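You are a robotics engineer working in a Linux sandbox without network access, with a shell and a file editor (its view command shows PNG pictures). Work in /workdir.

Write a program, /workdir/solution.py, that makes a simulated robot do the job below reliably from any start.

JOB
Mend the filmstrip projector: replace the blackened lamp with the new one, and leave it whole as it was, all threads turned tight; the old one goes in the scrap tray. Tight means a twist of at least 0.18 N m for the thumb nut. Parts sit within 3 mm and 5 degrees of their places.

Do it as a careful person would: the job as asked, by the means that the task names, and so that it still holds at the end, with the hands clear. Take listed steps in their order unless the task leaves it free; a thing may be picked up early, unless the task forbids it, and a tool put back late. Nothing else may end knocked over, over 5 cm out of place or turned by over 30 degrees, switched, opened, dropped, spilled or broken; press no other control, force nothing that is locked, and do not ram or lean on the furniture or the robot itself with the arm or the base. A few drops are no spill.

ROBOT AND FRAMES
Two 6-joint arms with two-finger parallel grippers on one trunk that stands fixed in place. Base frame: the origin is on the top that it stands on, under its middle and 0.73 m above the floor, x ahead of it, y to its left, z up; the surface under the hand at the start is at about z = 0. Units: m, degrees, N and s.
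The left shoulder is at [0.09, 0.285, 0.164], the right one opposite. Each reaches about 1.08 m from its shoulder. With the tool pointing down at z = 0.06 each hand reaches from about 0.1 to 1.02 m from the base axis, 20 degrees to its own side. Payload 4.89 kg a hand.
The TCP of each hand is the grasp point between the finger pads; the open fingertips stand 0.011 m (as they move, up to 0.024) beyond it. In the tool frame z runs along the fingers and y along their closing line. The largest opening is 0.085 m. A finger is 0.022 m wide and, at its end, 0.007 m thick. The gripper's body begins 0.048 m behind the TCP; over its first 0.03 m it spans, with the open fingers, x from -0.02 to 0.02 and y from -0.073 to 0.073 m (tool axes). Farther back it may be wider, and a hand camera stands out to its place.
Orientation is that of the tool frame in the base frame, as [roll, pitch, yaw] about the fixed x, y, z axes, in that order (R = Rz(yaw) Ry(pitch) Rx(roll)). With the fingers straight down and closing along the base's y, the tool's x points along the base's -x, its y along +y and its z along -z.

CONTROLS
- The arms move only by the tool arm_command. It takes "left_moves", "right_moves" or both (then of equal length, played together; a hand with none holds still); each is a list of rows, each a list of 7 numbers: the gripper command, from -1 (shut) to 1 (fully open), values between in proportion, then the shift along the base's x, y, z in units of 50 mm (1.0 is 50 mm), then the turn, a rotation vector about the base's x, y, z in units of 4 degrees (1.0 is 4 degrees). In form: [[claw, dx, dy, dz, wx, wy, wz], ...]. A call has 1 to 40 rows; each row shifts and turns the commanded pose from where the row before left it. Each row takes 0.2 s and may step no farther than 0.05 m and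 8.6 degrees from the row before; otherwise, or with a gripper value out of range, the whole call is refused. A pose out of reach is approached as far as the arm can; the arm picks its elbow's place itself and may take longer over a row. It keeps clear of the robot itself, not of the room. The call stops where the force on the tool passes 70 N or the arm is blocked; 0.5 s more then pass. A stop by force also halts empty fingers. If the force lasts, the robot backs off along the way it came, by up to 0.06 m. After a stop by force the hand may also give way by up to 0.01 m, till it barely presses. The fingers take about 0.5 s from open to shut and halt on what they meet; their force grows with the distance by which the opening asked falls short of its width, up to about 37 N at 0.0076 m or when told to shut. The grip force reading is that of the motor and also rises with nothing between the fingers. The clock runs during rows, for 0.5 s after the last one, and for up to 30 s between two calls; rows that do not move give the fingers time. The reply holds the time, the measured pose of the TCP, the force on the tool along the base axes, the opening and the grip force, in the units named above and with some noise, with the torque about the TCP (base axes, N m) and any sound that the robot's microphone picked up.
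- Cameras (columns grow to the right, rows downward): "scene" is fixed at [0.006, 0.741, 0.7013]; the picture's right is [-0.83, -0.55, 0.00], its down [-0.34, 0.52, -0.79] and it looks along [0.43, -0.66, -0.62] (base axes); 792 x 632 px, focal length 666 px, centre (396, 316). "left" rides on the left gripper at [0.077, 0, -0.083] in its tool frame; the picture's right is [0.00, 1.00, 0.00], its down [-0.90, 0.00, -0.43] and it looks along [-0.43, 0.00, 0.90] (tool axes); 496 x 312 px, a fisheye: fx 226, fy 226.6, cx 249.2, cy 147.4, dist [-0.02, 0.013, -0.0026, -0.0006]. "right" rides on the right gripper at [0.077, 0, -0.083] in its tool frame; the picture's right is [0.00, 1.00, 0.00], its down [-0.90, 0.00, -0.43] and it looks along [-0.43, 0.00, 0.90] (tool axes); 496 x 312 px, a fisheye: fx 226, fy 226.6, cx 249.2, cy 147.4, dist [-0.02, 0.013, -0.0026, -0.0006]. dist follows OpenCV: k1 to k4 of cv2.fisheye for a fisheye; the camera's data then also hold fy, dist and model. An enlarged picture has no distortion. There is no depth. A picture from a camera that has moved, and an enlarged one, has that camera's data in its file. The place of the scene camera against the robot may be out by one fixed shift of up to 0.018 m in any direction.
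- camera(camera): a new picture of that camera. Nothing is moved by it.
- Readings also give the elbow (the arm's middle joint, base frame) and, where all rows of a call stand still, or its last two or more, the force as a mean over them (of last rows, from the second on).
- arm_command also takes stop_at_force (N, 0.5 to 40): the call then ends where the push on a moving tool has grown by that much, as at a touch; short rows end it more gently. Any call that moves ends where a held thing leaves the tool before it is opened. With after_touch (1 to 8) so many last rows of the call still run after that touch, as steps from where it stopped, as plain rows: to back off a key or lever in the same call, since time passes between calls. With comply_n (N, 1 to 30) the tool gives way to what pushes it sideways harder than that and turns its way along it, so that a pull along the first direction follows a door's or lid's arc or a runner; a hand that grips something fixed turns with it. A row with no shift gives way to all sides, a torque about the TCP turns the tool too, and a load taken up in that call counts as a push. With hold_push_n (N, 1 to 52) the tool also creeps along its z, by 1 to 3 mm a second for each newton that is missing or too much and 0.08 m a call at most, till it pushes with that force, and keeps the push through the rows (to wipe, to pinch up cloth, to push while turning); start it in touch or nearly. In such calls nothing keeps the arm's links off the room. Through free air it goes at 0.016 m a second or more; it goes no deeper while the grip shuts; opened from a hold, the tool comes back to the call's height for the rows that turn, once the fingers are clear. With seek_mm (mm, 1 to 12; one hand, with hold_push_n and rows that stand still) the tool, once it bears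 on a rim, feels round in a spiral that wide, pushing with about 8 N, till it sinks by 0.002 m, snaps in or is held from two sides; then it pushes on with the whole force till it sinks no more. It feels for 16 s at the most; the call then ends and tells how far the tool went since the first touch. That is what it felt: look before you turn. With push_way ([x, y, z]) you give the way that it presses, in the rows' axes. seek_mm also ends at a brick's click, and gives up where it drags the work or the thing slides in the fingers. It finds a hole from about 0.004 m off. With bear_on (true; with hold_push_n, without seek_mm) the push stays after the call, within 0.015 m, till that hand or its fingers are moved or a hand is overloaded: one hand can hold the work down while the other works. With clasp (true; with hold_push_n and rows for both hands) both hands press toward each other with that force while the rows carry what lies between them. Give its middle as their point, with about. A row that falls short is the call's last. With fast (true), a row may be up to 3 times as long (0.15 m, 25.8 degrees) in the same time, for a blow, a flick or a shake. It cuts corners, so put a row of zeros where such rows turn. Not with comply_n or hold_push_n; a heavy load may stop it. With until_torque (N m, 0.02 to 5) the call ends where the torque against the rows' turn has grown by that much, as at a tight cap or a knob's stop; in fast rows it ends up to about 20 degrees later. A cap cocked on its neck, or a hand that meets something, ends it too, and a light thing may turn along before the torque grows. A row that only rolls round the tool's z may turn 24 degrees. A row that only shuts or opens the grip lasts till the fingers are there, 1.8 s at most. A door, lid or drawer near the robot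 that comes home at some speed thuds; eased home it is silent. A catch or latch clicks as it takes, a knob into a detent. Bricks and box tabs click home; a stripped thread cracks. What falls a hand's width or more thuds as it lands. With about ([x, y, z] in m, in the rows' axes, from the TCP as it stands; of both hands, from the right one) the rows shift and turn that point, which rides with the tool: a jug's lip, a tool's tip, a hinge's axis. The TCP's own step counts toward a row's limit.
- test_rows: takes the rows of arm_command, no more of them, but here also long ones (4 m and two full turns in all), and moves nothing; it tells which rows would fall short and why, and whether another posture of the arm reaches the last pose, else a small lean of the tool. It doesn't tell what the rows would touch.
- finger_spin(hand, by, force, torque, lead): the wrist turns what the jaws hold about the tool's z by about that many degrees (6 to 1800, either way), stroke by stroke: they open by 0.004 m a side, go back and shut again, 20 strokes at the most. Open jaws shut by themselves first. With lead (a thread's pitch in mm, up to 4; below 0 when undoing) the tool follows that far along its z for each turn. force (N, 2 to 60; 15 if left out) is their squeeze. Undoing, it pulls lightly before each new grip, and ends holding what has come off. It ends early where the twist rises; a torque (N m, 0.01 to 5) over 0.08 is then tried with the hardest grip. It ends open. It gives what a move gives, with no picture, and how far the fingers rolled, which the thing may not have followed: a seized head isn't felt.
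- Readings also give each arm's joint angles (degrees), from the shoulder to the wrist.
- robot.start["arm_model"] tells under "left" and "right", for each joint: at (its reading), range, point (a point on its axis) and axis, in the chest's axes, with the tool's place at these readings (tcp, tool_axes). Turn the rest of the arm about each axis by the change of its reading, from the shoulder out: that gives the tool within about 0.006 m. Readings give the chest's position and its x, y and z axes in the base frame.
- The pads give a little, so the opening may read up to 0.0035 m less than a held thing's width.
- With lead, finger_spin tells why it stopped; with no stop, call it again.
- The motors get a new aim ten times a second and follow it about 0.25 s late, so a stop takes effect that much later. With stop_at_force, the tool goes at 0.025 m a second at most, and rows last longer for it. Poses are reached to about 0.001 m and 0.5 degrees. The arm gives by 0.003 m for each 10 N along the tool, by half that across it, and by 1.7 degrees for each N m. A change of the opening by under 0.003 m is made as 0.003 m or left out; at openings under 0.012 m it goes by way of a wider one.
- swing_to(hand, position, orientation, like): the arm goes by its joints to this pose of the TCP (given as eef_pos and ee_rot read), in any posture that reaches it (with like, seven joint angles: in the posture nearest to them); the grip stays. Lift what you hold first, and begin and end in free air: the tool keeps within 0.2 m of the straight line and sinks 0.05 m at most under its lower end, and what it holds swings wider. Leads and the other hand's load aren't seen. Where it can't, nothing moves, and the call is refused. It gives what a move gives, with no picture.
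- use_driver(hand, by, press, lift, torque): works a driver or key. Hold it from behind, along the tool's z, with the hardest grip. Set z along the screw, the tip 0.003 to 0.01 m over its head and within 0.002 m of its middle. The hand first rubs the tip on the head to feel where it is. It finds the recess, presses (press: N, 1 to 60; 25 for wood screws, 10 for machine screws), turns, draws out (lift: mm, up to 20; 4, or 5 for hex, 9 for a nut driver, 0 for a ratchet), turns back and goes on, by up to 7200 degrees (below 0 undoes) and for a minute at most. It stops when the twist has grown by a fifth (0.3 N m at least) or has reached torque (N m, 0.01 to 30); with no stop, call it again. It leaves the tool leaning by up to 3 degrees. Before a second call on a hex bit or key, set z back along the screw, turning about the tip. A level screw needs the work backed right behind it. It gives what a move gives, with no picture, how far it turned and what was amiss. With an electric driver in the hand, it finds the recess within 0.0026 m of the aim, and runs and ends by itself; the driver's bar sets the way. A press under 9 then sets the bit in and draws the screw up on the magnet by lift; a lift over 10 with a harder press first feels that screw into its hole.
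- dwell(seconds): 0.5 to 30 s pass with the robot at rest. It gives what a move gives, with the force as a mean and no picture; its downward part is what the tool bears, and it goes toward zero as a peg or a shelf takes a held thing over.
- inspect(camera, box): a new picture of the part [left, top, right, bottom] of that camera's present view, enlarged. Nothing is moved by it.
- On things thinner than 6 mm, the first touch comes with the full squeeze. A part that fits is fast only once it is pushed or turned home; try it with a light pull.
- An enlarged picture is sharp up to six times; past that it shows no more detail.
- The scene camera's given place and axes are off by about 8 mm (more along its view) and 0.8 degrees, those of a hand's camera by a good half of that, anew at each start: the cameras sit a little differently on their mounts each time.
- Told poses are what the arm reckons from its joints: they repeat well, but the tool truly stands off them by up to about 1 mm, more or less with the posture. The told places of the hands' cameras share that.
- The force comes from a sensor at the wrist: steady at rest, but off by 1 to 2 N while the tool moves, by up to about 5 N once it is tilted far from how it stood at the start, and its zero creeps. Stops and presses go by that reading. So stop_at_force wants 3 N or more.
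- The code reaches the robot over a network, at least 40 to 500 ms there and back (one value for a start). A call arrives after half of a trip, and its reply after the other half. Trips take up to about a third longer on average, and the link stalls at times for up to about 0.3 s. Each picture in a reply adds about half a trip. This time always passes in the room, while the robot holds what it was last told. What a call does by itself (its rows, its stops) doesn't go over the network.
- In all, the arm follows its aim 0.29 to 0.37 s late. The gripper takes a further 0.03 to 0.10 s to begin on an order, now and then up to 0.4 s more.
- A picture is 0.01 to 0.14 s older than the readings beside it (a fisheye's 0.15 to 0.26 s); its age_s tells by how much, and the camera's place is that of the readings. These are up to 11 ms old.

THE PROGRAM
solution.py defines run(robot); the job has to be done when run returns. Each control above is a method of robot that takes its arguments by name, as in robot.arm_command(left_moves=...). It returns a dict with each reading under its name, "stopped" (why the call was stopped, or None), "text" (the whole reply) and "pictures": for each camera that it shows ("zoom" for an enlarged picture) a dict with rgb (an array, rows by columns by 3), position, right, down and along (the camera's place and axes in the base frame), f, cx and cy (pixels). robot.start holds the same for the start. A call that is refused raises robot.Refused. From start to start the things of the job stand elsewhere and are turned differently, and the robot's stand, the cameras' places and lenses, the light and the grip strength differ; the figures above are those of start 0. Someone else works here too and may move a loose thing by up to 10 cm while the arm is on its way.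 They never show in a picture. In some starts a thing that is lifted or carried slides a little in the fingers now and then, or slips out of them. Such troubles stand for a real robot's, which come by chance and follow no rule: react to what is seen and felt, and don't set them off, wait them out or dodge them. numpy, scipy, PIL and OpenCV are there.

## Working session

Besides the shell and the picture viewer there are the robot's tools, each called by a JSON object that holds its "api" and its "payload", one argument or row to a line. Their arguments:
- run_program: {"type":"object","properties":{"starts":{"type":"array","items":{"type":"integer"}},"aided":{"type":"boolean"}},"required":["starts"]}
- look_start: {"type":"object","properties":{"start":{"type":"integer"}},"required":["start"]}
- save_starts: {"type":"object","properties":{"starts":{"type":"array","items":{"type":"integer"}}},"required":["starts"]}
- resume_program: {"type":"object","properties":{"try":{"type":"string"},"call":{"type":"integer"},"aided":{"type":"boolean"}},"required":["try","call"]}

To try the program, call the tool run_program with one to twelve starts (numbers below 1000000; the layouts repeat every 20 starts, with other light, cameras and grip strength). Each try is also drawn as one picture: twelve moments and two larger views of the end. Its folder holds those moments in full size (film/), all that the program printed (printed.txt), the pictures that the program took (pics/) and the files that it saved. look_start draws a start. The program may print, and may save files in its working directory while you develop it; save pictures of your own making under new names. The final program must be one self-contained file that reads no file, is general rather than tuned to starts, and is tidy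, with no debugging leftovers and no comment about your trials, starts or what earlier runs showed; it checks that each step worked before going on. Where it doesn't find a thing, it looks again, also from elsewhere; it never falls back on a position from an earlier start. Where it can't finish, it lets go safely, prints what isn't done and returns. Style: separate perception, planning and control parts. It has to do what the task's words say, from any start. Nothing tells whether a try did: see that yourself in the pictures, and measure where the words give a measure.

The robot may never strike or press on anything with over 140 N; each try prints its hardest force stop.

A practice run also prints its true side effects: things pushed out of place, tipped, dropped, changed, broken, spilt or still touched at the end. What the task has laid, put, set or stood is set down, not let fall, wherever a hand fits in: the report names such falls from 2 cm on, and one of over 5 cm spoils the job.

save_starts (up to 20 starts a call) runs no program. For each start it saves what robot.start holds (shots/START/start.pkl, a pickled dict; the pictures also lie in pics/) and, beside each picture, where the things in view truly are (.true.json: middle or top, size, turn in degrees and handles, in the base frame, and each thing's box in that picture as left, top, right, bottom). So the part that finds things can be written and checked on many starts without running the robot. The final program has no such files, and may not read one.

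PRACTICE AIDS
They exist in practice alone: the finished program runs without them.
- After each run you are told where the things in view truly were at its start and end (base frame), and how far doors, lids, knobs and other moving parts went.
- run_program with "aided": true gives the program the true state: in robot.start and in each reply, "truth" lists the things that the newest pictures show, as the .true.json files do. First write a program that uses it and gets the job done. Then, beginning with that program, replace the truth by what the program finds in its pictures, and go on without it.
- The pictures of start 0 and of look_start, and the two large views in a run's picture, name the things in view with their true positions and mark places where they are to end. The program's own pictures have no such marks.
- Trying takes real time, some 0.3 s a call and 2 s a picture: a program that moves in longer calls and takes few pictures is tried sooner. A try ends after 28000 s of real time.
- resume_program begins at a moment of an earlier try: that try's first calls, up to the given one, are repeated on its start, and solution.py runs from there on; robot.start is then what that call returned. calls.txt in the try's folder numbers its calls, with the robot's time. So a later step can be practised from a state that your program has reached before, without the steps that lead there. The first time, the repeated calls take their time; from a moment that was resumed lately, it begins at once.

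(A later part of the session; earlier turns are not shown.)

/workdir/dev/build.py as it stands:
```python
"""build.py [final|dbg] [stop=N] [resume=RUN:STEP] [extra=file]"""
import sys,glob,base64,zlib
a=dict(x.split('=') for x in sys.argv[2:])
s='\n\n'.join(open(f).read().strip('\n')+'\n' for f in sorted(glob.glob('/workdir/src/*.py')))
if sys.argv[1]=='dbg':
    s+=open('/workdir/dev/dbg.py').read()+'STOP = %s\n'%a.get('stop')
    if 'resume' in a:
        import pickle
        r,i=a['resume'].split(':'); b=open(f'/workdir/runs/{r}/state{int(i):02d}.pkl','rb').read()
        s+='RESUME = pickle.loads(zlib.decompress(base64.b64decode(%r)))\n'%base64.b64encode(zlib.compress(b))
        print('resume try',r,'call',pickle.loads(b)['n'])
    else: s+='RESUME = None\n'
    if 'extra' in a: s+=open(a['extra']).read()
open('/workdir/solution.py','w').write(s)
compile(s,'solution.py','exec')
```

```bash
cd /workdir && cat src/f_job.py
```

```text
# ==================================================================================================
# The job
# ==================================================================================================

WORK_MIDDLE, WORK_RADIUS = np.array([0.36, 0.0, 0.0]), 0.45
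VANTAGES = [pointing_down((0.37, y, 0.36), pitch=20) for y in (0.0, -0.18, 0.22)]
HIGH = 0.42
TORQUE = 0.27  # N m, half as much again as counts as tight


class Lost(Failure):
    """Things are not where they were."""

    def __init__(self, *names):
        super().__init__(f"the {' and the '.join(names)} could not be seen in place")
        self.names = names


class Job:
    """The steps of the job. Each starts from the scene as it is, so it can be tried again."""

    TRIES = 8

    def __init__(self, robot):
        self.robot = robot
        self.arm = Arm(robot, "left")
        self.scene = Scene()
        self.eye = Eye(self.arm, self.scene)
        self.planner = Planner(self.arm, self.scene)
        self.pinch = None
        self.tried = []  # the tool poses of grips that have come to nothing
        self.lost = set()  # things that have to be looked for
        self.rough = set()  # things that were only seen from afar
        self.mistaken = []  # places where a thing seemed to be from afar, but was not from near by
        self.hemmed = None  # a part that the hand could not get at
        self.fitted = set()  # parts that were put on and felt to go home

    def steps(self):
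        steps = [("make room", self.make_room), ("find the projector", self.find_projector),
                 ("calibrate the camera", self.calibrate), ("find the other things", self.survey),
                 ("stand the new lamp up", self.stand_lamp)]
        steps += [(f"take the {name} off", partial(self.remove, name)) for name in (*NUTS, *COVERS[::-1])]
        steps += [("put the old lamp in the scrap tray", self.scrap)]
        steps += [(f"fit the {name}", partial(self.install, name)) for name in ("new lamp", *COVERS)]
        steps += [(f"screw the {name} tight", partial(self.fasten, name)) for name in NUTS[::-1]]
        return steps + [("check the work", self.check)]

    def attempt(self, label, step):
        for tried in range(self.TRIES):
            try:
                if tried:
                    self.recover()
                step()
                return True
            except Failure as failure:
                print(f"Trying to {label}: {failure}.")
                self.note(failure)
        return False

    def note(self, failure):
        if isinstance(failure, Dropped) and self.scene.held:
            self.lost.add(self.scene.held)
            self.scene.mounted.discard(self.scene.held)
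            self.scene.let_go(self.arm.pose)
        elif isinstance(failure, Lost):
            self.lost.update(failure.names)
        elif isinstance(failure, Hemmed):
            self.hemmed = failure.name

    def give_up(self):
        """Set down what is held, at a free place or else straight under the hand, and take the hand away."""
        for step in (self.get_clear, self.put_away, self.let_down, self.get_clear, self.withdraw):
            try:
                step()
            except Failure as failure:
                print(f"While stopping: {failure}.")
                self.note(failure)

    # ---- Moving about ----------------------------------------------------------------------------

    def go(self, goals):
        """Go to the first of some poses that can be reached."""
        self.arm.follow(self.planner.first_route(goals))

    def travel(self, path):
        """Follow a path, and make sure before its descent that the things stand where they stood."""
        top = max(index for index, tool in enumerate(path) if tool[2, 3] > max(p[2, 3] for p in path) - 1e-4)
        self.arm.follow(path[:top + 1])
        missing = self.eye.missing(self.lost)
        if missing:
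            raise Lost(*missing)
        if path[top + 1:]:
            self.arm.follow(path[top + 1:])

    def make_room(self):
        other = Arm(self.robot, "right")
        other.move(at_height(other.pose, HIGH), 0.04)
        other.move(pointing_down((0.50, -0.43, HIGH + 0.03)), 0.04)
        self.arm.move(at_height(self.arm.pose, HIGH), 0.04)

    def withdraw(self):
        self.go(VANTAGES)

    def get_clear(self):
        """Take the hand out from among the things."""
        if self.scene.held:
            for _ in range(5):
                if not self.planner.passable(self.arm.pose, self.arm.opening):
                    self.arm.move(shift(z=0.03) @ self.arm.pose, 0.008)
        else:
            self.arm.open(np.clip(self.arm.opening + 0.012, 0.03, FULL_OPENING))
            if not self.planner.passable(self.arm.pose, self.arm.opening):
                self.arm.move(backed_off(self.arm.pose), 0.01)

    def recover(self):
        self.get_clear()
        self.withdraw()
        self.lost.update(self.eye.missing(self.lost))
        for name in [name for name in KINDS if name in self.lost]:
            self.search(name)
            self.lost.remove(name)
        if self.hemmed:
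            self.make_way()

    def make_way(self):
        """Move the nearest loose part away from the one that the hand could not get at."""
        name, self.hemmed = self.hemmed, None
        body = self.scene.body(name)
        gaps = {other: body.gap(loose, 0.08) for other, loose in self.scene.bodies(name, *self.scene.mounted).items()
                if KINDS[other].pinches}
        self.rough.add(name)
        if min(gaps.values(), default=1) < 0.08:
            other = min(gaps, key=gaps.get)
            self.take(other)
            self.put_down(other, [spot for spot in self.planner.spots(other) if body.distance(spot) > 0.12])

    # ---- Looking ---------------------------------------------------------------------------------

    def still_seated(self, name):
        """Whether a part that was last on or over its seat is there."""
        self.scene.mounted.discard(name)
        seat = self.scene.seat(name)
        if name in self.scene.poses and norm((place(self.scene.poses[name]) - place(seat))[:2]) < 0.04:
            views = []
            for _ in range(2):
                self.go(self.planner.lookouts(carry(seat, KINDS[name].shape.middle), views))
                self.locate("projector")
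                views.append(self.eye.view(carry(self.scene.seat(name), KINDS[name].shape.middle),
                                           KINDS[name].shape.radius + 0.03))
                if self.eye.finds_seated(name, views[-1]):
                    return True
        self.fitted.discard(name)
        return False

    def search(self, name):
        """Find a thing anew: on its seat, near where it was or anywhere, from one vantage after another."""
        if name in SEATS and self.still_seated(name):
            return
        areas, vantages = [(WORK_MIDDLE, WORK_RADIUS)], [[vantage] for vantage in VANTAGES]
        if name in self.scene.poses:
            middle = self.scene.body(name).middle
            areas.insert(0, (middle, 0.14))
            vantages.insert(0, [pointing_down((*middle[:2], 0.3), yaw, 15) for yaw in (0, 180)] + VANTAGES)
        for goals in vantages:
            self.go(goals)
            wide = self.eye.view()
            if any(self.eye.find(name, wide, centre, radius, self.mistaken) for centre, radius in areas):
                self.rough.add(name)
                return
        self.mistaken.clear()
        raise Failure(f"the {name} was not found")

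    def examine(self, name):
        """Measure a part that may lie in any way, and what it may lie on, from two sides."""
        taken, good = [], []
        while len(good) < 2:
            middle = self.scene.body(name).middle
            if len(taken) == len(good) + 2:
                self.mistaken.append(middle)
                raise Lost(name)
            self.go(self.planner.lookouts(middle, taken))
            for support in ("projector", "tray", "holder"):
                if self.scene.body(support).distance(middle) < 0.06:
                    self.eye.measure(support, self.eye.close_view(support))
            taken.append(self.eye.close_view(name, 0.03))
            if self.eye.make_out(name, [*good, taken[-1]]):
                good.append(taken[-1])
        self.rough.remove(name)
        self.mistaken.clear()

    def find_projector(self):
        self.scene.mounted = {"old lamp", *COVERS, *NUTS}
        self.search("projector")
        self.search("leaflet")

    def calibrate(self):
        """Find how the camera sits on its mount by looking at the hood from all round."""
        self.eye.correction = np.eye(4)
        views, poses = [], []
        for height, yaw, pitch in ((0.30, 0, 15), (0.22, 0, 0), (0.22, -110, 0), (0.22, 110, 0)):
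            projector = self.scene.poses["projector"]
            self.go([pointing_down(carry(projector, (0, 0, height)), yaw, pitch)])
            view = self.eye.close_view("hood").without("hood", "clamp bar", "chimney", "old lamp", "projector")
            pose = slide(view, self.scene.body("hood"), 0.016, np.eye(4))
            pose, support = fit_edges([view], Body(HOOD.shape, pose), (8, 8, 8, 1, 1, 4), np.eye(4))
            if support < HOOD.support:
                raise Lost("projector")
            views.append(view)
            poses.append(pose)
        correction, hood, miss = solve_mount(views, poses)
        if miss > 3.0:
            raise Lost("projector")
        self.eye.correction = correction
        self.scene.poses.update({name: hood @ inv(SEATS["hood"].pose) @ SEATS[name].pose for name in self.scene.mounted})
        self.scene.poses["projector"] = hood @ inv(SEATS["hood"].pose)

    def survey(self):
        for name in ("tray", "holder", "new lamp"):
            self.search(name)
        for vantage in (VANTAGES[2], *VANTAGES[:2]):
            self.go([vantage])
            self.scene.table.update(self.eye.view())

    def locate(self, name):
        """Measure a thing that should be in view; one that lies on its side may have rolled."""
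        radius = 0.022 if tilt(self.scene.poses[name]) > 45 else 0.010
        if not self.eye.measure(name, self.eye.close_view(name), radius):
            raise Lost("projector", name) if name in self.scene.mounted else Lost(name)

    # ---- Taking and setting down -----------------------------------------------------------------

    def reach_for(self, name):
        """Put the open fingers round a part."""
        self.put_away()
        if name in self.rough:
            self.examine(name)
        grip, path = self.planner.grip(name, self.tried)
        self.tried.append(grip.tool)
        self.arm.open(grip.pinch.opening)
        self.travel(path)
        if name in self.scene.mounted:
            self.locate("projector")
        self.locate(name)
        grip = self.planner.renewed(name, grip)
        self.arm.move(backed_off(grip.tool, 0.035))
        if self.arm.feel(grip.tool, 6) and norm(place(self.arm.pose) - place(grip.tool)) > 0.004:
            raise Lost(name)
        return grip

    def hold(self, name, grip):
        """Shut the fingers, which centres the part between them."""
        if not self.arm.close(grip.pinch.width):
            raise Lost(name)
        short = place(inv(self.arm.pose) @ grip.tool) * (1, 0, 1)
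        self.scene.held, self.scene.in_hand, self.pinch = name, shift(*short) @ grip.in_hand, grip.pinch
        self.fitted.discard(name)
        self.tried.clear()

    def lift(self, name):
        rise = 0.03
        if name in self.scene.mounted:
            if "lamp" in name.split() and not self.arm.pull(45):
                self.release()
                raise Failure("the lamp does not come out of its socket")
            rise = POST_TOP + 0.008 - self.scene.load(self.arm.pose).pose[2, 3]
            self.scene.mounted.remove(name)
        self.arm.move(shift(z=rise) @ self.arm.pose, 0.008)

    def take(self, name):
        if self.scene.held != name:
            self.hold(name, self.reach_for(name))
            self.lift(name)
        self.scene.mounted.discard(name)
        if not self.eye.measure_load():
            self.park(name)
            raise Lost(name)

    def release(self):
        self.arm.open(self.pinch.opening)
        self.scene.let_go(self.arm.pose)
        self.arm.move(backed_off(self.arm.pose), 0.01)

    def put_down(self, name, spots, leans=(0,), on=None):
        """Stand the held part at one of the spots, or lay it there if it can't be stood up."""
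        goal, path = self.planner.set_down(name, self.pinch, spots, leans)
        self.travel(path)
        if on:
            before = self.scene.poses[on]
            self.locate(on)
            goal = self.scene.poses[on] @ inv(before) @ goal
        slack = 0.005 if self.eye.measure_load() else 0.022
        tool = goal @ inv(self.scene.in_hand)
        self.arm.move(shift(z=slack + 0.005) @ tool)
        touched = self.arm.feel(shift(z=-slack - 0.003) @ tool, 4)
        if not touched or self.arm.pose[2, 3] > tool[2, 3] + slack:
            raise Failure(f"the {name} did not come to rest where it should")
        self.release()
        self.scene.poses[name][2, 3] = goal[2, 3]
        if not (tilt(goal) < 10 and self.eye.measure(name, self.eye.close_view(name))):
            self.search(name)

    def park(self, name):
        self.put_down(name, self.planner.spots(name))

    def put_away(self):
        if self.scene.held:
            self.park(self.scene.held)

    def let_down(self):
        if self.scene.held and self.arm.feel(at_height(self.arm.pose, 0), 4):
            self.release()

    def stand_lamp(self):
        for _ in range(4):
            if self.scene.held is None and tilt(self.scene.poses["new lamp"]) < 10:
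                return
            self.take("new lamp")
            self.park("new lamp")
        raise Failure("the new lamp still lies on its side")

    # ---- Taking the projector apart --------------------------------------------------------------

    def unscrew(self, name):
        grip = self.reach_for(name)
        for _ in range(8):
            free = "come off" in self.arm.spin(-1800)
            if not free:
                self.centre_on(name)
                free = self.arm.close(grip.pinch.width) and self.arm.pull(6)
            if free:
                self.hold(name, Grip(grip.pinch, self.arm.pose @ grip.in_hand, grip.in_hand))
                self.lift(name)
                return
        raise Failure(f"the {name} does not come off")

    def centre_on(self, name):
        """Measure a nut between the open fingers, and set them square round it again."""
        self.scene.poses[name][2, 3] += self.arm.pose[2, 3] - self.planner.options(name)[0].tool[2, 3]
        if not self.eye.measure(name, self.eye.close_view(name), 0.005, Eye.THREADED):
            raise Lost("projector", name)
        self.arm.move(pointing_down(place(self.planner.options(name)[0].tool), heading(self.arm.pose[:3, 1]) - 90))

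    def in_the_way(self, name):
        x, y, _ = carry(inv(self.scene.poses["projector"]), self.scene.body(name).middle)
        return self.scene.held == name or abs(x) < 0.07 and -0.16 < y < 0.05

    def remove(self, name):
        if name in self.scene.mounted and name in NUTS and self.scene.held != name:
            self.unscrew(name)
        if self.in_the_way(name):
            self.take(name)
            self.park(name)

    def in_tray(self, name):
        middle = carry(inv(self.scene.poses["tray"]), self.scene.body(name).middle)
        return self.scene.held != name and np.all(np.abs(middle) < (0.045, 0.035, 0.04))

    def scrap(self):
        if not self.in_tray("old lamp"):
            self.take_upright("old lamp")
            spots = [(0, 0), (0.015, 0), (-0.015, 0), (0, 0.012), (0, -0.012)]
            self.put_down("old lamp", carry(self.scene.poses["tray"], [(*spot, TRAY_FLOOR) for spot in spots]),
                          leans=(0, 4, 8), on="tray")

    # ---- Putting it together ---------------------------------------------------------------------

    def take_upright(self, name):
        """Take a part so that it hangs straight under the hand, standing it up first if need be."""
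        for _ in range(5):
            self.take(name)
            if self.pinch is KINDS[name].pinches[0] and tilt(DOWN @ self.scene.in_hand) < (3 if name in NUTS else 6):
                return
            self.park(name)
        raise Failure(f"the {name} does not hang straight")

    def over_seat(self, name, height):
        """The tool's pose at which the held part is that high over its seat."""
        seat, in_hand = self.scene.seat(name), self.scene.in_hand
        twins = [seat @ turn(z=yaw) @ inv(in_hand) for yaw in ((0,) if name == "hood" else (0, 180))]
        return shift(z=height) @ max(twins, key=lambda tool: tool[1, 1])

    def height_over_seat(self, name):
        return self.arm.pose[2, 3] - self.over_seat(name, 0)[2, 3]

    def offer(self, name):
        """Line the held part up with its seat, just over where it meets its guide."""
        clear = POST_TOP + 0.02 - SEATS[name].pose[2, 3]
        aside = self.scene.poses["projector"][:3, 1] * (0.09 if name == "hood" else 0.035)
        self.travel(self.planner.first_route([shift(*aside) @ self.over_seat(name, clear)]))
        self.locate("projector")
        self.eye.measure_load()
        self.arm.move(self.over_seat(name, clear))
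        self.arm.move(self.over_seat(name, clear - 0.008), 0.008)
        self.locate("projector")
        self.eye.measure_load()
        if self.arm.feel(self.over_seat(name, SEATS[name].entry + 0.006)):
            raise Failure(f"the {name} met something over its seat")
        self.arm.move(self.over_seat(name, SEATS[name].entry + 0.003))

    def lower(self, name, slack):
        """Lower the held part until it bears within `slack` of its seat, feeling for the way in if it catches."""
        for _ in range(7):
            before = self.height_over_seat(name)
            self.arm.feel(shift(z=-0.004 - before) @ self.arm.pose)
            height = self.height_over_seat(name)
            if before - height < 0.001:
                if height < slack:
                    return
                self.arm.press(8, seek_mm=3)
                self.arm.move(turned(self.arm.pose, turn(*rotation_between(self.arm.pose, self.over_seat(name, 0)))))
        raise Failure(f"the {name} does not go down on its seat")

    def snapped(self):
        """Whether the lamp was heard to snap in, and not to pop out since."""
        return self.arm.sounds.rfind("snap") > self.arm.sounds.rfind("pop")

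    def push_home(self, name):
        for force in (22, 34, 48):
            self.arm.press(force)
            if self.snapped():
                return
        raise Failure(f"the {name} did not snap in")

    def verify(self, name):
        """Make sure that a part that was let go of sits on its seat."""
        self.fitted.add(name)
        self.scene.poses[name] = self.scene.seat(name)
        self.locate(name)

    def install(self, name):
        if name in self.fitted:
            return
        self.take_upright(name)
        self.arm.sounds = ""
        self.offer(name)
        self.lower(name, 0.005)
        if name == "new lamp":
            self.push_home(name)
        self.scene.mounted.add(name)
        self.release()
        if name == "new lamp" and not self.snapped():
            raise Failure(f"the {name} came loose again")
        self.verify(name)

    def start_nut(self, name):
        """Bring a nut onto its thread, and leave the fingers round it."""
        if name in self.scene.mounted and self.scene.held != name:
            self.reach_for(name)
            return
        self.take_upright(name)
        self.offer(name)
        self.lower(name, 0.009)
        self.scene.let_go(self.arm.pose)
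        self.scene.mounted.add(name)

    def fasten(self, name):
        if name in self.fitted:
            return
        self.start_nut(name)
        for _ in range(6):
            tight = "rose to the torque" in self.arm.spin(1800, torque=TORQUE)
            self.centre_on(name)
            if tight:
                self.arm.move(backed_off(self.arm.pose), 0.01)
                if self.scene.poses[name][2, 3] < self.scene.seat(name)[2, 3] + 0.003:
                    return self.verify(name)
                self.unscrew(name)
                raise Failure(f"the {name} jammed before it was down")
        raise Failure(f"the {name} does not get tight")

    def check(self):
        """Look the work over, and leave the hand high over it."""
        self.scrap()
        for name in NUTS:
            self.fasten(name)
        for names in (("tray", "old lamp"), ("projector", "hood", *NUTS)):
            self.go(self.planner.lookouts(self.scene.body(names[1]).middle))
            for name in names:
                self.locate(name)
        self.withdraw()
        if not self.in_tray("old lamp"):
            raise Failure("the old lamp is not in the tray")


def run(robot):
    job = Job(robot)
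    steps = job.steps()
    for index, (label, step) in enumerate(steps):
        if not job.attempt(label, step):
            job.give_up()
            print("Not done:", "; ".join(label for label, _ in steps[index:]))
            return
    print("The lamp is replaced and the projector is whole again.")
```

```bash
cd /workdir && cp -r src /tmp/src_v6 && python dev/build.py dbg && cat dev/dbg.py && cat dev/plan2.py && cat dev/lg.sh
```

```text
# ---------------- debug hooks (development only) ----------------
import pickle, time, traceback, base64, zlib
np.set_printoptions(precision=4, suppress=True, linewidth=200)
_LOG = open('log.txt', 'w'); _N = [0]; _TRUTH = {}; _J = []
def log(*a):
    print(*a, file=_LOG, flush=True)
def _b(T, sh=None):
    p = place(T) if sh is None else carry(T, sh.middle)
    return '(%.1f %.1f %.1f) yaw %.1f tilt %.1f' % (*(p * 1000), heading(T[:3, 0] if tilt(T) < 45 else T[:3, 2]), tilt(T))
_TN = {'projector': 'filmstrip projector', 'leaflet': 'projector leaflet', 'tray': 'scrap tray', 'holder': 'lamp holder', 'hood': 'lamp hood',
       'clamp bar': 'bar', 'chimney': 'chimney', 'first nut': 'thumb nut', 'second nut': 'thumb nut', 'old lamp': 'blackened lamp', 'new lamp': 'new lamp'}
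def _err(name, T):
    m = carry(T, KINDS[name].shape.middle)
    if name == 'projector': m = carry(T, (0, -0.055, 0.075))
    c = [t for t in _TRUTH.get('t', []) if 'centre' in t and _TN[name] in t['name']]
    if not c: return ''
    t = min(c, key=lambda t: norm(np.array(t['centre']) - m))
    return 'ERR %s true yaw %s tilt %s' % (np.round((m - t['centre']) * 1000, 1), t.get('yaw'), t.get('tilt'))
_call = Arm.call
def _dcall(self, control, **k):
    _N[0] += 1
    try: r = _call(self, control, **k)
    except Failure as e:
        log(_N[0], control, 'REFUSED', e); raise
    if 'truth' in r and control in ('camera', 'inspect'): _TRUTH['t'] = r['truth']
    if control in ('camera', 'inspect'): return r
    extra = [l[:220] for l in r['text'].split('\n') if not l.startswith(('left_', 'right_', 'chest', 'time:', 'left joints allow', 'right joints allow', 'truth'))]
    if control == 'test_rows':
        if 'every row is in reach' not in r['text']: log(_N[0], 'test', *extra)
        return r
    o = {a: b for a, b in k.items() if 'moves' not in a and a != 'hand'}
    h = self.side
    log(_N[0], control[:3], r.get('time'), h[0], r[h + '_eef_pos'], r[h + '_ee_rot'], 'F', r[h + '_contact_force'], 'w', r[h + '_grip_width'], o or '', *extra)
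    return r
Arm.call = _dcall
def _state(sc):
    return dict(poses={k: v.copy() for k, v in sc.poses.items()}, mounted=set(sc.mounted), held=sc.held, in_hand=sc.in_hand)
_view = Eye.view
_VIEWS = open('views.pkl', 'wb')
def _dview(self, *a):
    v = _view(self, *a); v.n = _N[0]
    pickle.dump(dict(n=v.n, lens={k: x for k, x in v.lens.items() if k != 'rgb'}, corr=self.correction, tc=v.table_colour, opening=self.arm.opening,
                     tool=v.bodies['hand'].pose, truth=_TRUTH.get('t'), **_state(self.scene)), _VIEWS); _VIEWS.flush()
    return v
Eye.view = _dview
_FITS = []
_fit = fit_edges
def fit_edges(views, body, *a, **k):
    r = _fit(views, body, *a, **k); _FITS.append((views[-1], Body(body.shape, r[0]), r[1])); return r
def _overlay(tag, fit):
    v, b, s = fit
    im = v.lens['rgb'][:, :, ::-1].copy()
    P, _ = v.outline(b)
    for u in v.project(carry(b.pose, P)): cv2.circle(im, tuple(int(round(a * 16)) for a in u), 12, (0, 255, 0), -1, cv2.LINE_AA, 4)
    cv2.imwrite('o%03d_%s.jpg' % (v.n, tag.replace(' ', '')), im)
_measure = Eye.measure
def _dmeasure(self, name, view, *a, **k):
    _FITS.clear(); before = self.scene.poses[name].copy(); t = time.process_time()
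    r = _measure(self, name, view, *a, **k); f = max(_FITS, key=lambda f: f[2])
    log('   measure', view.n, name, r, 'sup %.2f' % f[2], _b(f[1].pose), 'moved', np.round((place(f[1].pose) - place(before)) * 1000, 1), _err(name, f[1].pose), '%.1fs' % (time.process_time() - t))
    _overlay(name, f); return r
Eye.measure = _dmeasure
_ml = Eye.measure_load
def _dml(self):
    _FITS.clear(); before = self.scene.in_hand.copy(); t = time.process_time()
    r = _ml(self); f = max(_FITS, key=lambda f: f[2]); ih = inv(f[0].bodies['hand'].pose) @ f[1].pose; sh = KINDS[self.scene.held].shape
    log('   load', f[0].n, self.scene.held, r, 'sup %.2f' % f[2], 'moved', np.round((carry(ih, sh.middle) - carry(before, sh.middle)) * 1000, 1), np.round(rotation_between(before, ih), 1), _err(self.scene.held, f[1].pose), '%.1fs' % (time.process_time() - t))
    _overlay('load', f); return r
Eye.measure_load = _dml
_find = Eye.find
def _dfind(self, name, *a, **k):
    _FITS.clear(); t = time.process_time(); r = _find(self, name, *a, **k)
    log('   find', name, r, [(f[0].n, round(tilt(f[1].pose)), round(f[2], 2)) for f in _FITS], (_b(self.scene.poses[name]), _err(name, self.scene.poses[name])) if r else '', '%.1fs' % (time.process_time() - t))
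    if _FITS: _overlay('find' + name, max(_FITS, key=lambda f: f[2]))
    return r
Eye.find = _dfind
def _logged(fn):
    f = getattr(Eye, fn)
    def g(self, name, *a, **k):
        _FITS.clear(); t = time.process_time(); r = f(self, name, *a, **k)
        log('  ', fn, _N[0], name, r, [(round(tilt(x[1].pose)), round(x[2], 2)) for x in _FITS], (_b(self.scene.poses[name]), _err(name, self.scene.poses[name])) if r else '', '%.1fs' % (time.process_time() - t))
        if _FITS: _overlay(fn + name, max(_FITS, key=lambda x: x[2]))
        return r
    setattr(Eye, fn, g)
_logged('make_out'); _logged('finds_seated')
_sm = solve_mount
def solve_mount(views, poses):
    r = _sm(views, poses); log('   mount', np.round(place(r[0]) * 1000, 1), np.round(rotation_between(np.eye(4), r[0]), 2), _b(r[1]), 'rms %.2f' % r[2], [round(f[2], 2) for f in _FITS[-4:]]); return r
def _timed(cls, name):
    f = getattr(cls, name)
    def g(self, *a, **k):
        t = time.process_time()
        try: return f(self, *a, **k)
        finally:
            if time.process_time() - t > 1.5: log('   slow', name, '%.1fs' % (time.process_time() - t))
    setattr(cls, name, g)
for _c, _n in ((Planner, 'grip'), (Planner, 'set_down'), (Planner, 'first_route'), (Eye, 'missing')): _timed(_c, _n)
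_note = Job.note
def _dnote(self, failure):
    log('!! FAIL', type(failure).__name__, failure, [f.name for f in traceback.extract_tb(failure.__traceback__)][1:]); _note(self, failure)
Job.note = _dnote
_attempt = Job.attempt
def _dattempt(self, label, step):
    labels = [l for l, _ in self.steps()]; i = labels.index(label)
    if RESUME:
        if i < RESUME['i']: return True
        if i == RESUME['i']:
            vars(self.scene).update(RESUME['scene']); vars(self.scene.table).update(RESUME['table']); vars(self.eye).update(RESUME['eye'])
            self.arm.claw = RESUME['claw']; _N[0] = RESUME['n']; vars(self).update(RESUME.get('job', {}))
    if STOP is not None and i > STOP: return True
    _DROP['step'] = i
    log('==', i, label, 'after call', _N[0], 'cpu %.0f' % time.process_time())
    pickle.dump(dict(i=i, n=_N[0], scene=_state(self.scene), table=vars(self.scene.table), claw=self.arm.claw, job=dict(lost=self.lost, rough=self.rough, fitted=self.fitted),
                     eye={k: v for k, v in vars(self.eye).items() if k in ('correction', 'table_colour', 'mount')},
                     start={k: v for k, v in self.robot.start.items() if k in ('arm_model', 'chest position')}, lens={k: v for k, v in self.eye.lens.items() if k != 'rgb'}), open('state%02d.pkl' % i, 'wb'))
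    return _attempt(self, label, step)
Job.attempt = _dattempt
_run = run
def run(robot):
    if RESUME:
        robot.start.update(RESUME['start']); robot.start['pictures'] = {'left': dict(RESUME['lens'], rgb=np.zeros((312, 496, 3), np.uint8))}
    try: _run(robot)
    except Exception:
        log(traceback.format_exc()); raise
# ---- fault injection: DROPS = [(part, n-th hold of it, share of the carried distance in m)], chosen per start by PLAN
_DROP = {'count': {}, 'left': None}
_hold = Job.hold
def _dhold(self, name, grip):
    _hold(self, name, grip)
    _DROP['left'] = _plan(self.robot).pop(_DROP['step'], None)
Job.hold = _dhold
def _plan(robot):
    if 'plan' not in _DROP:
        lamp = [t['centre'] for t in robot.start.get('truth', []) if t['name'] == 'new lamp']
        key = min(LAMPS, key=lambda k: norm(np.array(LAMPS[k]) - lamp[0])) if lamp and not RESUME else 'resume'
        _DROP['plan'] = PLAN.get(key, {}); log('   plan', key, _DROP['plan'])
    return _DROP['plan']
_follow = Arm.follow
def _dfollow(self, path):
    if self.held_width is not None and _DROP['left'] is not None:
        for i, (a, b) in enumerate(zip([self.pose, *path], path)):
            _DROP['left'] -= norm(place(a) - place(b))
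            if _DROP['left'] <= 0:
                _DROP['left'] = None; w = self.held_width
                rows = self.rows(path[:i + 2]); rows[-1][0] = min(1, 2 * (w + 0.008) / FULL_OPENING - 1)
                self.held_width = None; log('   INJECT drop')
                self.command(rows + [[rows[-1][0], 0, 0, 0, 0, 0, 0]] * 2); self.held_width = w
                self.command(self.still(2))
                return _follow(self, path[i + 2:] or path[-1:])
    return _follow(self, path)
Arm.follow = _dfollow
LAMPS = {0: [0.183, -0.203, 0.013], 1: [0.325, -0.218, 0.023], 2: [0.292, -0.143, 0.023], 3: [0.25, -0.127, 0.013], 4: [0.236, -0.184, 0.015], 5: [0.252, -0.188, 0.023], 6: [0.225, -0.22, 0.015], 7: [0.369, -0.212, 0.012], 8: [0.317, -0.152, 0.022], 9: [0.321, -0.161, 0.023], 10: [0.282, -0.241, 0.012], 11: [0.329, -0.188, 0.022], 12: [0.279, -0.2, 0.023], 13: [0.286, -0.163, 0.017], 14: [0.285, -0.278, 0.013], 15: [0.318, -0.164, 0.012], 16: [0.307, -0.231, 0.023], 17: [0.27, -0.204, 0.023], 18: [0.299, -0.113, 0.013], 19: [0.294, -0.142, 0.023]}
PLAN = {}
PLAN = {12: {6:.07, 9:.08, 13:.22}, 13: {7:.10, 8:.17, 11:.25}, 14: {5:.15, 10:.06, 12:.16}, 15: {8:.12, 9:.20, 14:.30},
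        16: {7:.30, 10:.35, 15:.16}, 17: {4:.10, 9:.14, 13:.28}, 18: {8:.08, 11:.15, 16:.22}, 19: {5:.05, 10:.15, 12:.20},
        0: {6:.17, 10:.25, 13:.15}, 3: {7:.24, 11:.35, 15:.10}, 5: {5:.09, 12:.10, 14:.38}, 8: {4:.2, 11:.30, 13:.25}}
#!/bin/bash
# lg.sh RUN [from] [to] : log without plain moves (A=1 keeps them)
f=$(ls -d /workdir/runs/$1*|head -1)/log.txt
sed -e 's/head pan, tilt: \[[^]]*\] *//' $f | { if [ -n "$A" ]; then cat; else grep -v '^[0-9]* arm.*w 0.0[0-9]* *$'; fi; } | sed -e 's/stopped in row [0-9]* (left hand): the force on the tool changed by as much as was asked.*/TOUCH/' -e 's/true yaw //' -e 's/the commanded pose.*//' -e 's/test left hand would fall short: row [0-9, ]*(row [0-9]*: \([^;]*\);.*/test \1/' -e "s/{'stop_at_force': \([0-9.]*\)}/f\1/" -e 's/, /,/g' | cut -c1-${W:-200} | sed -n "${2:-1},${3:-\$}p"
```

{"api": "run_program", "payload": {
  "starts": [112,113,114,115,116,117,118,119,120,121,122,123]
}}

```text
start 112: the program ran to its end; ended at 1391 s after 485 calls; force stops 0; side effects: none; picture: runs/032_start112/film.png
truly, at the start (base frame, m): filmstrip projector middle [0.33, 0.065, 0.075], turned -90.0 degrees; lamp hood middle [0.33, 0.12, 0.082], turned -90.0 degrees; new lamp middle [0.279, -0.2, 0.023], turned 50.0 degrees; thumb nut middle [0.288, 0.12, 0.141], turned -90.0 degrees; thumb nut middle [0.372, 0.12, 0.141], turned -90.0 degrees; scrap tray top [0.446, -0.197, 0.004], turned -107.0 degrees; scrap tray middle [0.446, -0.197, 0.011], turned -107.0 degrees; projector leaflet middle [0.575, 0.098, 0.133], turned -89.0 degrees; lamp holder middle [0.268, -0.165, 0.011], turned -115.0 degrees; yellow shirt middle [0.317, -0.379, 0.024], its own corners (two of the hem, then the upper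 outer ends) [[0.221, -0.366, 0.005], [0.403, -0.291, 0.003], [0.36, -0.355, 0.008], [0.323, -0.434, 0.003]], the middle of its top edge [0.293, -0.313, 0.001], 20% lying open
truly, at the end (base frame, m): filmstrip projector middle [0.329, 0.065, 0.075], turned -90.0 degrees; lamp hood middle [0.329, 0.121, 0.082], turned -90.0 degrees; thumb nut middle [0.287, 0.12, 0.141], turned -70.0 degrees; thumb nut middle [0.371, 0.12, 0.141], turned -119.0 degrees; blackened lamp middle [0.446, -0.197, 0.035], turned -87.0 degrees; scrap tray top [0.446, -0.197, 0.004], turned -107.0 degrees; projector leaflet middle [0.575, 0.098, 0.133], turned -89.0 degrees; lamp holder middle [0.268, -0.165, 0.011], turned -115.0 degrees; scrap tray middle [0.446, -0.197, 0.011], turned -107.0 degrees
The lamp is replaced and the projector is whole again.

start 113: the program ran to its end; ended at 1382 s after 519 calls; force stops 0; side effects: none; picture: runs/032_start113/film.png
truly, at the start (base frame, m): filmstrip projector middle [0.33, 0.065, 0.075], turned -90.0 degrees; lamp hood middle [0.33, 0.12, 0.082], turned -90.0 degrees; new lamp middle [0.286, -0.163, 0.017], turned 76.0 degrees; thumb nut middle [0.288, 0.12, 0.141], turned -90.0 degrees; thumb nut middle [0.372, 0.12, 0.141], turned -90.0 degrees; scrap tray top [0.45, -0.205, 0.004], turned -118.0 degrees; scrap tray middle [0.45, -0.205, 0.011], turned -118.0 degrees; projector leaflet middle [0.6, 0.105, 0.133], turned -90.0 degrees; yellow shirt middle [0.317, -0.379, 0.024], its own corners (two of the hem, then the upper outer ends) [[0.221, -0.366, 0.005], [0.403, -0.291, 0.003], [0.36, -0.355, 0.008], [0.323, -0.434, 0.003]], the middle of its top edge [0.293, -0.313, 0.001], 20% lying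 open; lamp holder middle [0.256, -0.214, 0.011], turned -106.0 degrees
truly, at the end (base frame, m): filmstrip projector middle [0.329, 0.066, 0.075], turned -89.0 degrees; lamp hood middle [0.328, 0.121, 0.082], turned -89.0 degrees; thumb nut middle [0.286, 0.12, 0.141], turned -88.0 degrees; thumb nut middle [0.37, 0.121, 0.141], turned -121.0 degrees; blackened lamp middle [0.45, -0.206, 0.035], turned -90.0 degrees; scrap tray top [0.45, -0.205, 0.004], turned -118.0 degrees; projector leaflet middle [0.6, 0.105, 0.133], turned -90.0 degrees; scrap tray middle [0.45, -0.205, 0.011], turned -118.0 degrees; lamp holder middle [0.256, -0.214, 0.011], turned -106.0 degrees
Trying to take the chimney off: the part slipped out of the fingers.
Trying to fit the clamp bar: the clamp bar could not be seen in place.
Trying to fit the hood: the hood met something over its seat.
The lamp is replaced and the projector is whole again.

start 114: the program ran to its end; ended at 1474 s after 463 calls; force stops 0; side effects: none; picture: runs/032_start114/film.png
truly, at the start (base frame, m): filmstrip projector middle [0.33, 0.065, 0.075], turned -90.0 degrees; lamp hood middle [0.33, 0.12, 0.082], turned -90.0 degrees; new lamp middle [0.285, -0.278, 0.013], turned 104.0 degrees; thumb nut middle [0.288, 0.12, 0.141], turned -90.0 degrees; thumb nut middle [0.372, 0.12, 0.141], turned -90.0 degrees; scrap tray top [0.452, -0.198, 0.004], turned -84.0 degrees; projector leaflet middle [0.563, 0.175, 0.133], turned -84.0 degrees; scrap tray middle [0.452, -0.198, 0.011], turned -84.0 degrees; lamp holder middle [0.296, -0.173, 0.011], turned -79.0 degrees
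truly, at the end (base frame, m): filmstrip projector middle [0.329, 0.065, 0.075], turned -90.0 degrees; lamp hood middle [0.329, 0.12, 0.082], turned -90.0 degrees; thumb nut middle [0.287, 0.12, 0.141], turned -72.0 degrees; thumb nut middle [0.371, 0.12, 0.141], turned -112.0 degrees; blackened lamp middle [0.454, -0.198, 0.035], turned -90.0 degrees; scrap tray top [0.452, -0.198, 0.004], turned -84.0 degrees; projector leaflet middle [0.563, 0.175, 0.133], turned -84.0 degrees; lamp holder middle [0.296, -0.173, 0.011], turned -79.0 degrees; scrap tray middle [0.452, -0.198, 0.011], turned -84.0 degrees
The lamp is replaced and the projector is whole again.

start 115: the program ran to its end; ended at 1311 s after 498 calls; force stops 0; side effects: none; picture: runs/032_start115/film.png
truly, at the start (base frame, m): filmstrip projector middle [0.33, 0.065, 0.075], turned -90.0 degrees; lamp hood middle [0.33, 0.12, 0.082], turned -90.0 degrees; new lamp middle [0.318, -0.164, 0.012], turned 78.0 degrees; thumb nut middle [0.288, 0.12, 0.141], turned -90.0 degrees; thumb nut middle [0.372, 0.12, 0.141], turned -90.0 degrees; scrap tray top [0.418, -0.205, 0.004], turned -85.0 degrees; projector leaflet middle [0.559, 0.133, 0.133], turned -103.0 degrees; scrap tray middle [0.418, -0.205, 0.011], turned -85.0 degrees; lamp holder middle [0.285, -0.213, 0.011], turned -98.0 degrees
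truly, at the end (base frame, m): filmstrip projector middle [0.329, 0.065, 0.075], turned -89.0 degrees; lamp hood middle [0.328, 0.121, 0.082], turned -89.0 degrees; thumb nut middle [0.286, 0.12, 0.141], turned -79.0 degrees; thumb nut middle [0.37, 0.121, 0.141], turned -73.0 degrees; blackened lamp middle [0.419, -0.206, 0.035], turned -90.0 degrees; scrap tray top [0.419, -0.205, 0.004], turned -86.0 degrees; projector leaflet middle [0.559, 0.133, 0.133], turned -103.0 degrees; scrap tray middle [0.419, -0.205, 0.011], turned -86.0 degrees; lamp holder middle [0.285, -0.213, 0.011], turned -98.0 degrees
Trying to stand the new lamp up: the new lamp could not be seen in place.
The lamp is replaced and the projector is whole again.

start 116: the program ran to its end; ended at 1370 s after 438 calls; force stops 0; side effects: none; picture: runs/032_start116/film.png
truly, at the start (base frame, m): filmstrip projector middle [0.33, 0.065, 0.075], turned -90.0 degrees; lamp hood middle [0.33, 0.12, 0.082], turned -90.0 degrees; new lamp middle [0.307, -0.231, 0.023], turned -149.0 degrees; thumb nut middle [0.288, 0.12, 0.141], turned -90.0 degrees; thumb nut middle [0.372, 0.12, 0.141], turned -90.0 degrees; scrap tray top [0.425, -0.191, 0.004], turned -118.0 degrees; projector leaflet middle [0.578, 0.172, 0.133], turned -83.0 degrees; scrap tray middle [0.425, -0.191, 0.011], turned -118.0 degrees; lamp holder middle [0.281, -0.217, 0.011], turned -57.0 degrees; yellow shirt middle [0.317, -0.379, 0.024], its own corners (two of the hem, then the upper outer ends) [[0.221, -0.366, 0.005], [0.403, -0.291, 0.003], [0.36, -0.354, 0.008], [0.323, -0.434, 0.003]], the middle of its top edge [0.293, -0.313, 0.001], 20% lying open; checked cloth middle [0.329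, 0.577, 0.022], its own corners [[0.297, 0.488, 0.001], [0.413, 0.552, 0.001], [0.427, 0.58, 0.001], [0.192, 0.629, 0.001]], 28% lying open
truly, at the end (base frame, m): filmstrip projector middle [0.329, 0.065, 0.075], turned -90.0 degrees; lamp hood middle [0.328, 0.121, 0.082], turned -90.0 degrees; thumb nut middle [0.287, 0.12, 0.141], turned 99.0 degrees; thumb nut middle [0.371, 0.121, 0.141], turned -114.0 degrees; blackened lamp middle [0.426, -0.191, 0.035], turned -90.0 degrees; scrap tray top [0.425, -0.191, 0.004], turned -118.0 degrees; projector leaflet middle [0.578, 0.172, 0.133], turned -83.0 degrees; scrap tray middle [0.425, -0.191, 0.011], turned -118.0 degrees; lamp holder middle [0.281, -0.217, 0.011], turned -57.0 degrees
The lamp is replaced and the projector is whole again.

start 117: the program ran to its end; ended at 1386 s after 465 calls; force stops 0; side effects: none; picture: runs/032_start117/film.png
truly, at the start (base frame, m): filmstrip projector middle [0.33, 0.065, 0.075], turned -90.0 degrees; lamp hood middle [0.33, 0.12, 0.082], turned -90.0 degrees; new lamp middle [0.27, -0.204, 0.023], turned -55.0 degrees; thumb nut middle [0.288, 0.12, 0.141], turned -90.0 degrees; thumb nut middle [0.372, 0.12, 0.141], turned -90.0 degrees; scrap tray top [0.421, -0.207, 0.004], turned -84.0 degrees; projector leaflet middle [0.59, 0.058, 0.133], turned -91.0 degrees; scrap tray middle [0.421, -0.207, 0.011], turned -84.0 degrees; lamp holder middle [0.295, -0.18, 0.011], turned -119.0 degrees
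truly, at the end (base frame, m): filmstrip projector middle [0.329, 0.065, 0.075], turned -90.0 degrees; lamp hood middle [0.328, 0.12, 0.082], turned -90.0 degrees; thumb nut middle [0.287, 0.12, 0.141], turned -79.0 degrees; thumb nut middle [0.371, 0.121, 0.141], turned -113.0 degrees; blackened lamp middle [0.421, -0.207, 0.035], turned -90.0 degrees; scrap tray top [0.421, -0.207, 0.004], turned -84.0 degrees; projector leaflet middle [0.59, 0.058, 0.133], turned -91.0 degrees; lamp holder middle [0.295, -0.18, 0.011], turned -119.0 degrees; scrap tray middle [0.421, -0.207, 0.011], turned -84.0 degrees
The lamp is replaced and the projector is whole again.

start 118: the program ran to its end; ended at 1398 s after 480 calls; force stops 0; side effects: none; picture: runs/032_start118/film.png
truly, at the start (base frame, m): filmstrip projector middle [0.33, 0.065, 0.075], turned -90.0 degrees; lamp hood middle [0.33, 0.12, 0.082], turned -90.0 degrees; new lamp middle [0.299, -0.113, 0.013], turned 131.0 degrees; thumb nut middle [0.288, 0.12, 0.141], turned -90.0 degrees; thumb nut middle [0.372, 0.12, 0.141], turned -90.0 degrees; scrap tray top [0.449, -0.197, 0.004], turned -101.0 degrees; projector leaflet middle [0.573, 0.113, 0.133], turned -88.0 degrees; scrap tray middle [0.449, -0.197, 0.011], turned -101.0 degrees; lamp holder middle [0.281, -0.192, 0.011], turned -93.0 degrees
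truly, at the end (base frame, m): filmstrip projector middle [0.329, 0.065, 0.075], turned -90.0 degrees; lamp hood middle [0.329, 0.121, 0.082], turned -90.0 degrees; thumb nut middle [0.287, 0.12, 0.141], turned 105.0 degrees; thumb nut middle [0.371, 0.121, 0.141], turned -124.0 degrees; blackened lamp middle [0.45, -0.196, 0.035], turned -90.0 degrees; scrap tray top [0.449, -0.197, 0.004], turned -101.0 degrees; projector leaflet middle [0.573, 0.113, 0.133], turned -88.0 degrees; lamp holder middle [0.281, -0.192, 0.011], turned -93.0 degrees; scrap tray middle [0.449, -0.197, 0.011], turned -101.0 degrees
The lamp is replaced and the projector is whole again.

start 119: the program ran to its end; ended at 1322 s after 455 calls; force stops 0; side effects: none; picture: runs/032_start119/film.png
truly, at the start (base frame, m): filmstrip projector middle [0.33, 0.065, 0.075], turned -90.0 degrees; lamp hood middle [0.33, 0.12, 0.082], turned -90.0 degrees; new lamp middle [0.294, -0.143, 0.023], turned -71.0 degrees; thumb nut middle [0.288, 0.12, 0.141], turned -90.0 degrees; thumb nut middle [0.372, 0.12, 0.141], turned -90.0 degrees; scrap tray top [0.435, -0.16, 0.004], turned -77.0 degrees; projector leaflet middle [0.582, 0.144, 0.133], turned -96.0 degrees; scrap tray middle [0.435, -0.16, 0.011], turned -77.0 degrees; lamp holder middle [0.3, -0.182, 0.011], turned -114.0 degrees
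truly, at the end (base frame, m): filmstrip projector middle [0.329, 0.065, 0.075], turned -90.0 degrees; lamp hood middle [0.328, 0.12, 0.082], turned -89.0 degrees; thumb nut middle [0.287, 0.12, 0.141], turned -77.0 degrees; thumb nut middle [0.371, 0.12, 0.141], turned -29.0 degrees; blackened lamp middle [0.435, -0.16, 0.035], turned -90.0 degrees; scrap tray top [0.435, -0.16, 0.004], turned -77.0 degrees; projector leaflet middle [0.582, 0.144, 0.133], turned -96.0 degrees; scrap tray middle [0.435, -0.16, 0.011], turned -77.0 degrees; lamp holder middle [0.3, -0.182, 0.011], turned -114.0 degrees
The lamp is replaced and the projector is whole again.

start 120: the program ran to its end; ended at 1354 s after 506 calls; force stops 0; side effects: none; picture: runs/032_start120/film.png
truly, at the start (base frame, m): filmstrip projector middle [0.33, 0.065, 0.075], turned -90.0 degrees; lamp hood middle [0.33, 0.12, 0.082], turned -90.0 degrees; new lamp middle [0.183, -0.203, 0.013], turned 166.0 degrees; thumb nut middle [0.288, 0.12, 0.141], turned -90.0 degrees; thumb nut middle [0.372, 0.12, 0.141], turned -90.0 degrees; scrap tray top [0.42, -0.152, 0.004], turned -117.0 degrees; scrap tray middle [0.42, -0.152, 0.011], turned -117.0 degrees; projector leaflet middle [0.556, 0.167, 0.133], turned -94.0 degrees; lamp holder middle [0.268, -0.16, 0.011], turned -83.0 degrees; checked cloth middle [0.329, 0.577, 0.022], its own corners [[0.297, 0.488, 0.001], [0.413, 0.552, 0.001], [0.427, 0.58, 0.001], [0.192, 0.629, 0.001]], 28% lying open
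truly, at the end (base frame, m): filmstrip projector middle [0.329, 0.066, 0.075], turned -90.0 degrees; lamp hood middle [0.328, 0.12, 0.082], turned -90.0 degrees; thumb nut middle [0.287, 0.12, 0.141], turned -76.0 degrees; thumb nut middle [0.371, 0.121, 0.141], turned 10.0 degrees; blackened lamp middle [0.42, -0.152, 0.035], turned -90.0 degrees; scrap tray top [0.42, -0.152, 0.004], turned -117.0 degrees; projector leaflet middle [0.556, 0.167, 0.133], turned -94.0 degrees; scrap tray middle [0.42, -0.152, 0.011], turned -117.0 degrees; lamp holder middle [0.268, -0.16, 0.011], turned -83.0 degrees
Trying to take the second nut off: the projector and the second nut could not be seen in place.
The lamp is replaced and the projector is whole again.

start 121: the program ran to its end; ended at 1266 s after 426 calls; force stops 0; side effects: none; picture: runs/032_start121/film.png
truly, at the start (base frame, m): filmstrip projector middle [0.33, 0.065, 0.075], turned -90.0 degrees; lamp hood middle [0.33, 0.12, 0.082], turned -90.0 degrees; new lamp middle [0.325, -0.218, 0.023], turned 70.0 degrees; thumb nut middle [0.288, 0.12, 0.141], turned -90.0 degrees; thumb nut middle [0.372, 0.12, 0.141], turned -90.0 degrees; scrap tray top [0.458, -0.215, 0.004], turned -72.0 degrees; projector leaflet middle [0.567, 0.131, 0.133], turned -86.0 degrees; scrap tray middle [0.458, -0.215, 0.011], turned -72.0 degrees; lamp holder middle [0.304, -0.192, 0.011], turned -110.0 degrees; checked cloth middle [0.329, 0.577, 0.022], its own corners [[0.297, 0.488, 0.001], [0.413, 0.552, 0.001], [0.427, 0.58, 0.001], [0.192, 0.629, 0.001]], 28% lying open
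truly, at the end (base frame, m): filmstrip projector middle [0.329, 0.065, 0.075], turned -90.0 degrees; lamp hood middle [0.329, 0.121, 0.082], turned -90.0 degrees; thumb nut middle [0.287, 0.12, 0.141], turned -72.0 degrees; thumb nut middle [0.371, 0.121, 0.141], turned -119.0 degrees; blackened lamp middle [0.458, -0.215, 0.035], turned -90.0 degrees; scrap tray top [0.458, -0.215, 0.004], turned -72.0 degrees; projector leaflet middle [0.567, 0.131, 0.133], turned -86.0 degrees; lamp holder middle [0.304, -0.192, 0.011], turned -110.0 degrees; scrap tray middle [0.458, -0.215, 0.011], turned -72.0 degrees
The lamp is replaced and the projector is whole again.

start 122: the program ran to its end; ended at 1591 s after 573 calls; force stops 0; side effects: none; picture: runs/032_start122/film.png
truly, at the start (base frame, m): filmstrip projector middle [0.33, 0.065, 0.075], turned -90.0 degrees; lamp hood middle [0.33, 0.12, 0.082], turned -90.0 degrees; new lamp middle [0.292, -0.143, 0.023], turned 153.0 degrees; thumb nut middle [0.288, 0.12, 0.141], turned -90.0 degrees; thumb nut middle [0.372, 0.12, 0.141], turned -90.0 degrees; scrap tray top [0.44, -0.173, 0.004], turned -61.0 degrees; projector leaflet middle [0.576, 0.149, 0.133], turned -98.0 degrees; scrap tray middle [0.44, -0.173, 0.011], turned -61.0 degrees; lamp holder middle [0.294, -0.185, 0.011], turned -113.0 degrees
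truly, at the end (base frame, m): filmstrip projector middle [0.329, 0.065, 0.075], turned -90.0 degrees; lamp hood middle [0.329, 0.12, 0.082], turned -89.0 degrees; thumb nut middle [0.287, 0.12, 0.141], turned -49.0 degrees; thumb nut middle [0.371, 0.12, 0.141], turned -109.0 degrees; blackened lamp middle [0.44, -0.173, 0.035], turned -90.0 degrees; scrap tray top [0.44, -0.173, 0.004], turned -61.0 degrees; projector leaflet middle [0.576, 0.149, 0.133], turned -98.0 degrees; scrap tray middle [0.44, -0.173, 0.011], turned -61.0 degrees; lamp holder middle [0.294, -0.185, 0.011], turned -113.0 degrees
Trying to take the first nut off: the part slipped out of the fingers.
Trying to fit the clamp bar: the part slipped out of the fingers.
Trying to fit the hood: the hood could not be seen in place.
The lamp is replaced and the projector is whole again.

start 123: the program ran to its end; ended at 1321 s after 479 calls; force stops 0; side effects: none; picture: runs/032_start123/film.png
truly, at the start (base frame, m): filmstrip projector middle [0.33, 0.065, 0.075], turned -90.0 degrees; lamp hood middle [0.33, 0.12, 0.082], turned -90.0 degrees; new lamp middle [0.25, -0.127, 0.013], turned -33.0 degrees; thumb nut middle [0.288, 0.12, 0.141], turned -90.0 degrees; thumb nut middle [0.372, 0.12, 0.141], turned -90.0 degrees; scrap tray top [0.435, -0.162, 0.004], turned -91.0 degrees; scrap tray middle [0.435, -0.162, 0.011], turned -91.0 degrees; projector leaflet middle [0.568, 0.138, 0.133], turned -82.0 degrees; lamp holder middle [0.296, -0.216, 0.011], turned -87.0 degrees; yellow shirt middle [0.317, -0.379, 0.024], its own corners (two of the hem, then the upper outer ends) [[0.221, -0.366, 0.005], [0.403, -0.291, 0.003], [0.36, -0.354, 0.008], [0.323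, -0.434, 0.003]], the middle of its top edge [0.293, -0.313, 0.001], 20% lying open; checked cloth middle [0.329, 0.577, 0.022], its own corners [[0.297, 0.488, 0.001], [0.413, 0.552, 0.001], [0.427, 0.58, 0.001], [0.192, 0.629, 0.001]], 28% lying open
truly, at the end (base frame, m): filmstrip projector middle [0.329, 0.065, 0.075], turned -90.0 degrees; lamp hood middle [0.329, 0.12, 0.082], turned -89.0 degrees; thumb nut middle [0.287, 0.12, 0.141], turned -79.0 degrees; thumb nut middle [0.371, 0.121, 0.141], turned -117.0 degrees; blackened lamp middle [0.436, -0.162, 0.035], turned -91.0 degrees; scrap tray top [0.435, -0.162, 0.004], turned -91.0 degrees; projector leaflet middle [0.568, 0.138, 0.133], turned -82.0 degrees; scrap tray middle [0.435, -0.162, 0.011], turned -91.0 degrees; lamp holder middle [0.296, -0.216, 0.011], turned -87.0 degrees
The lamp is replaced and the projector is whole again.
```

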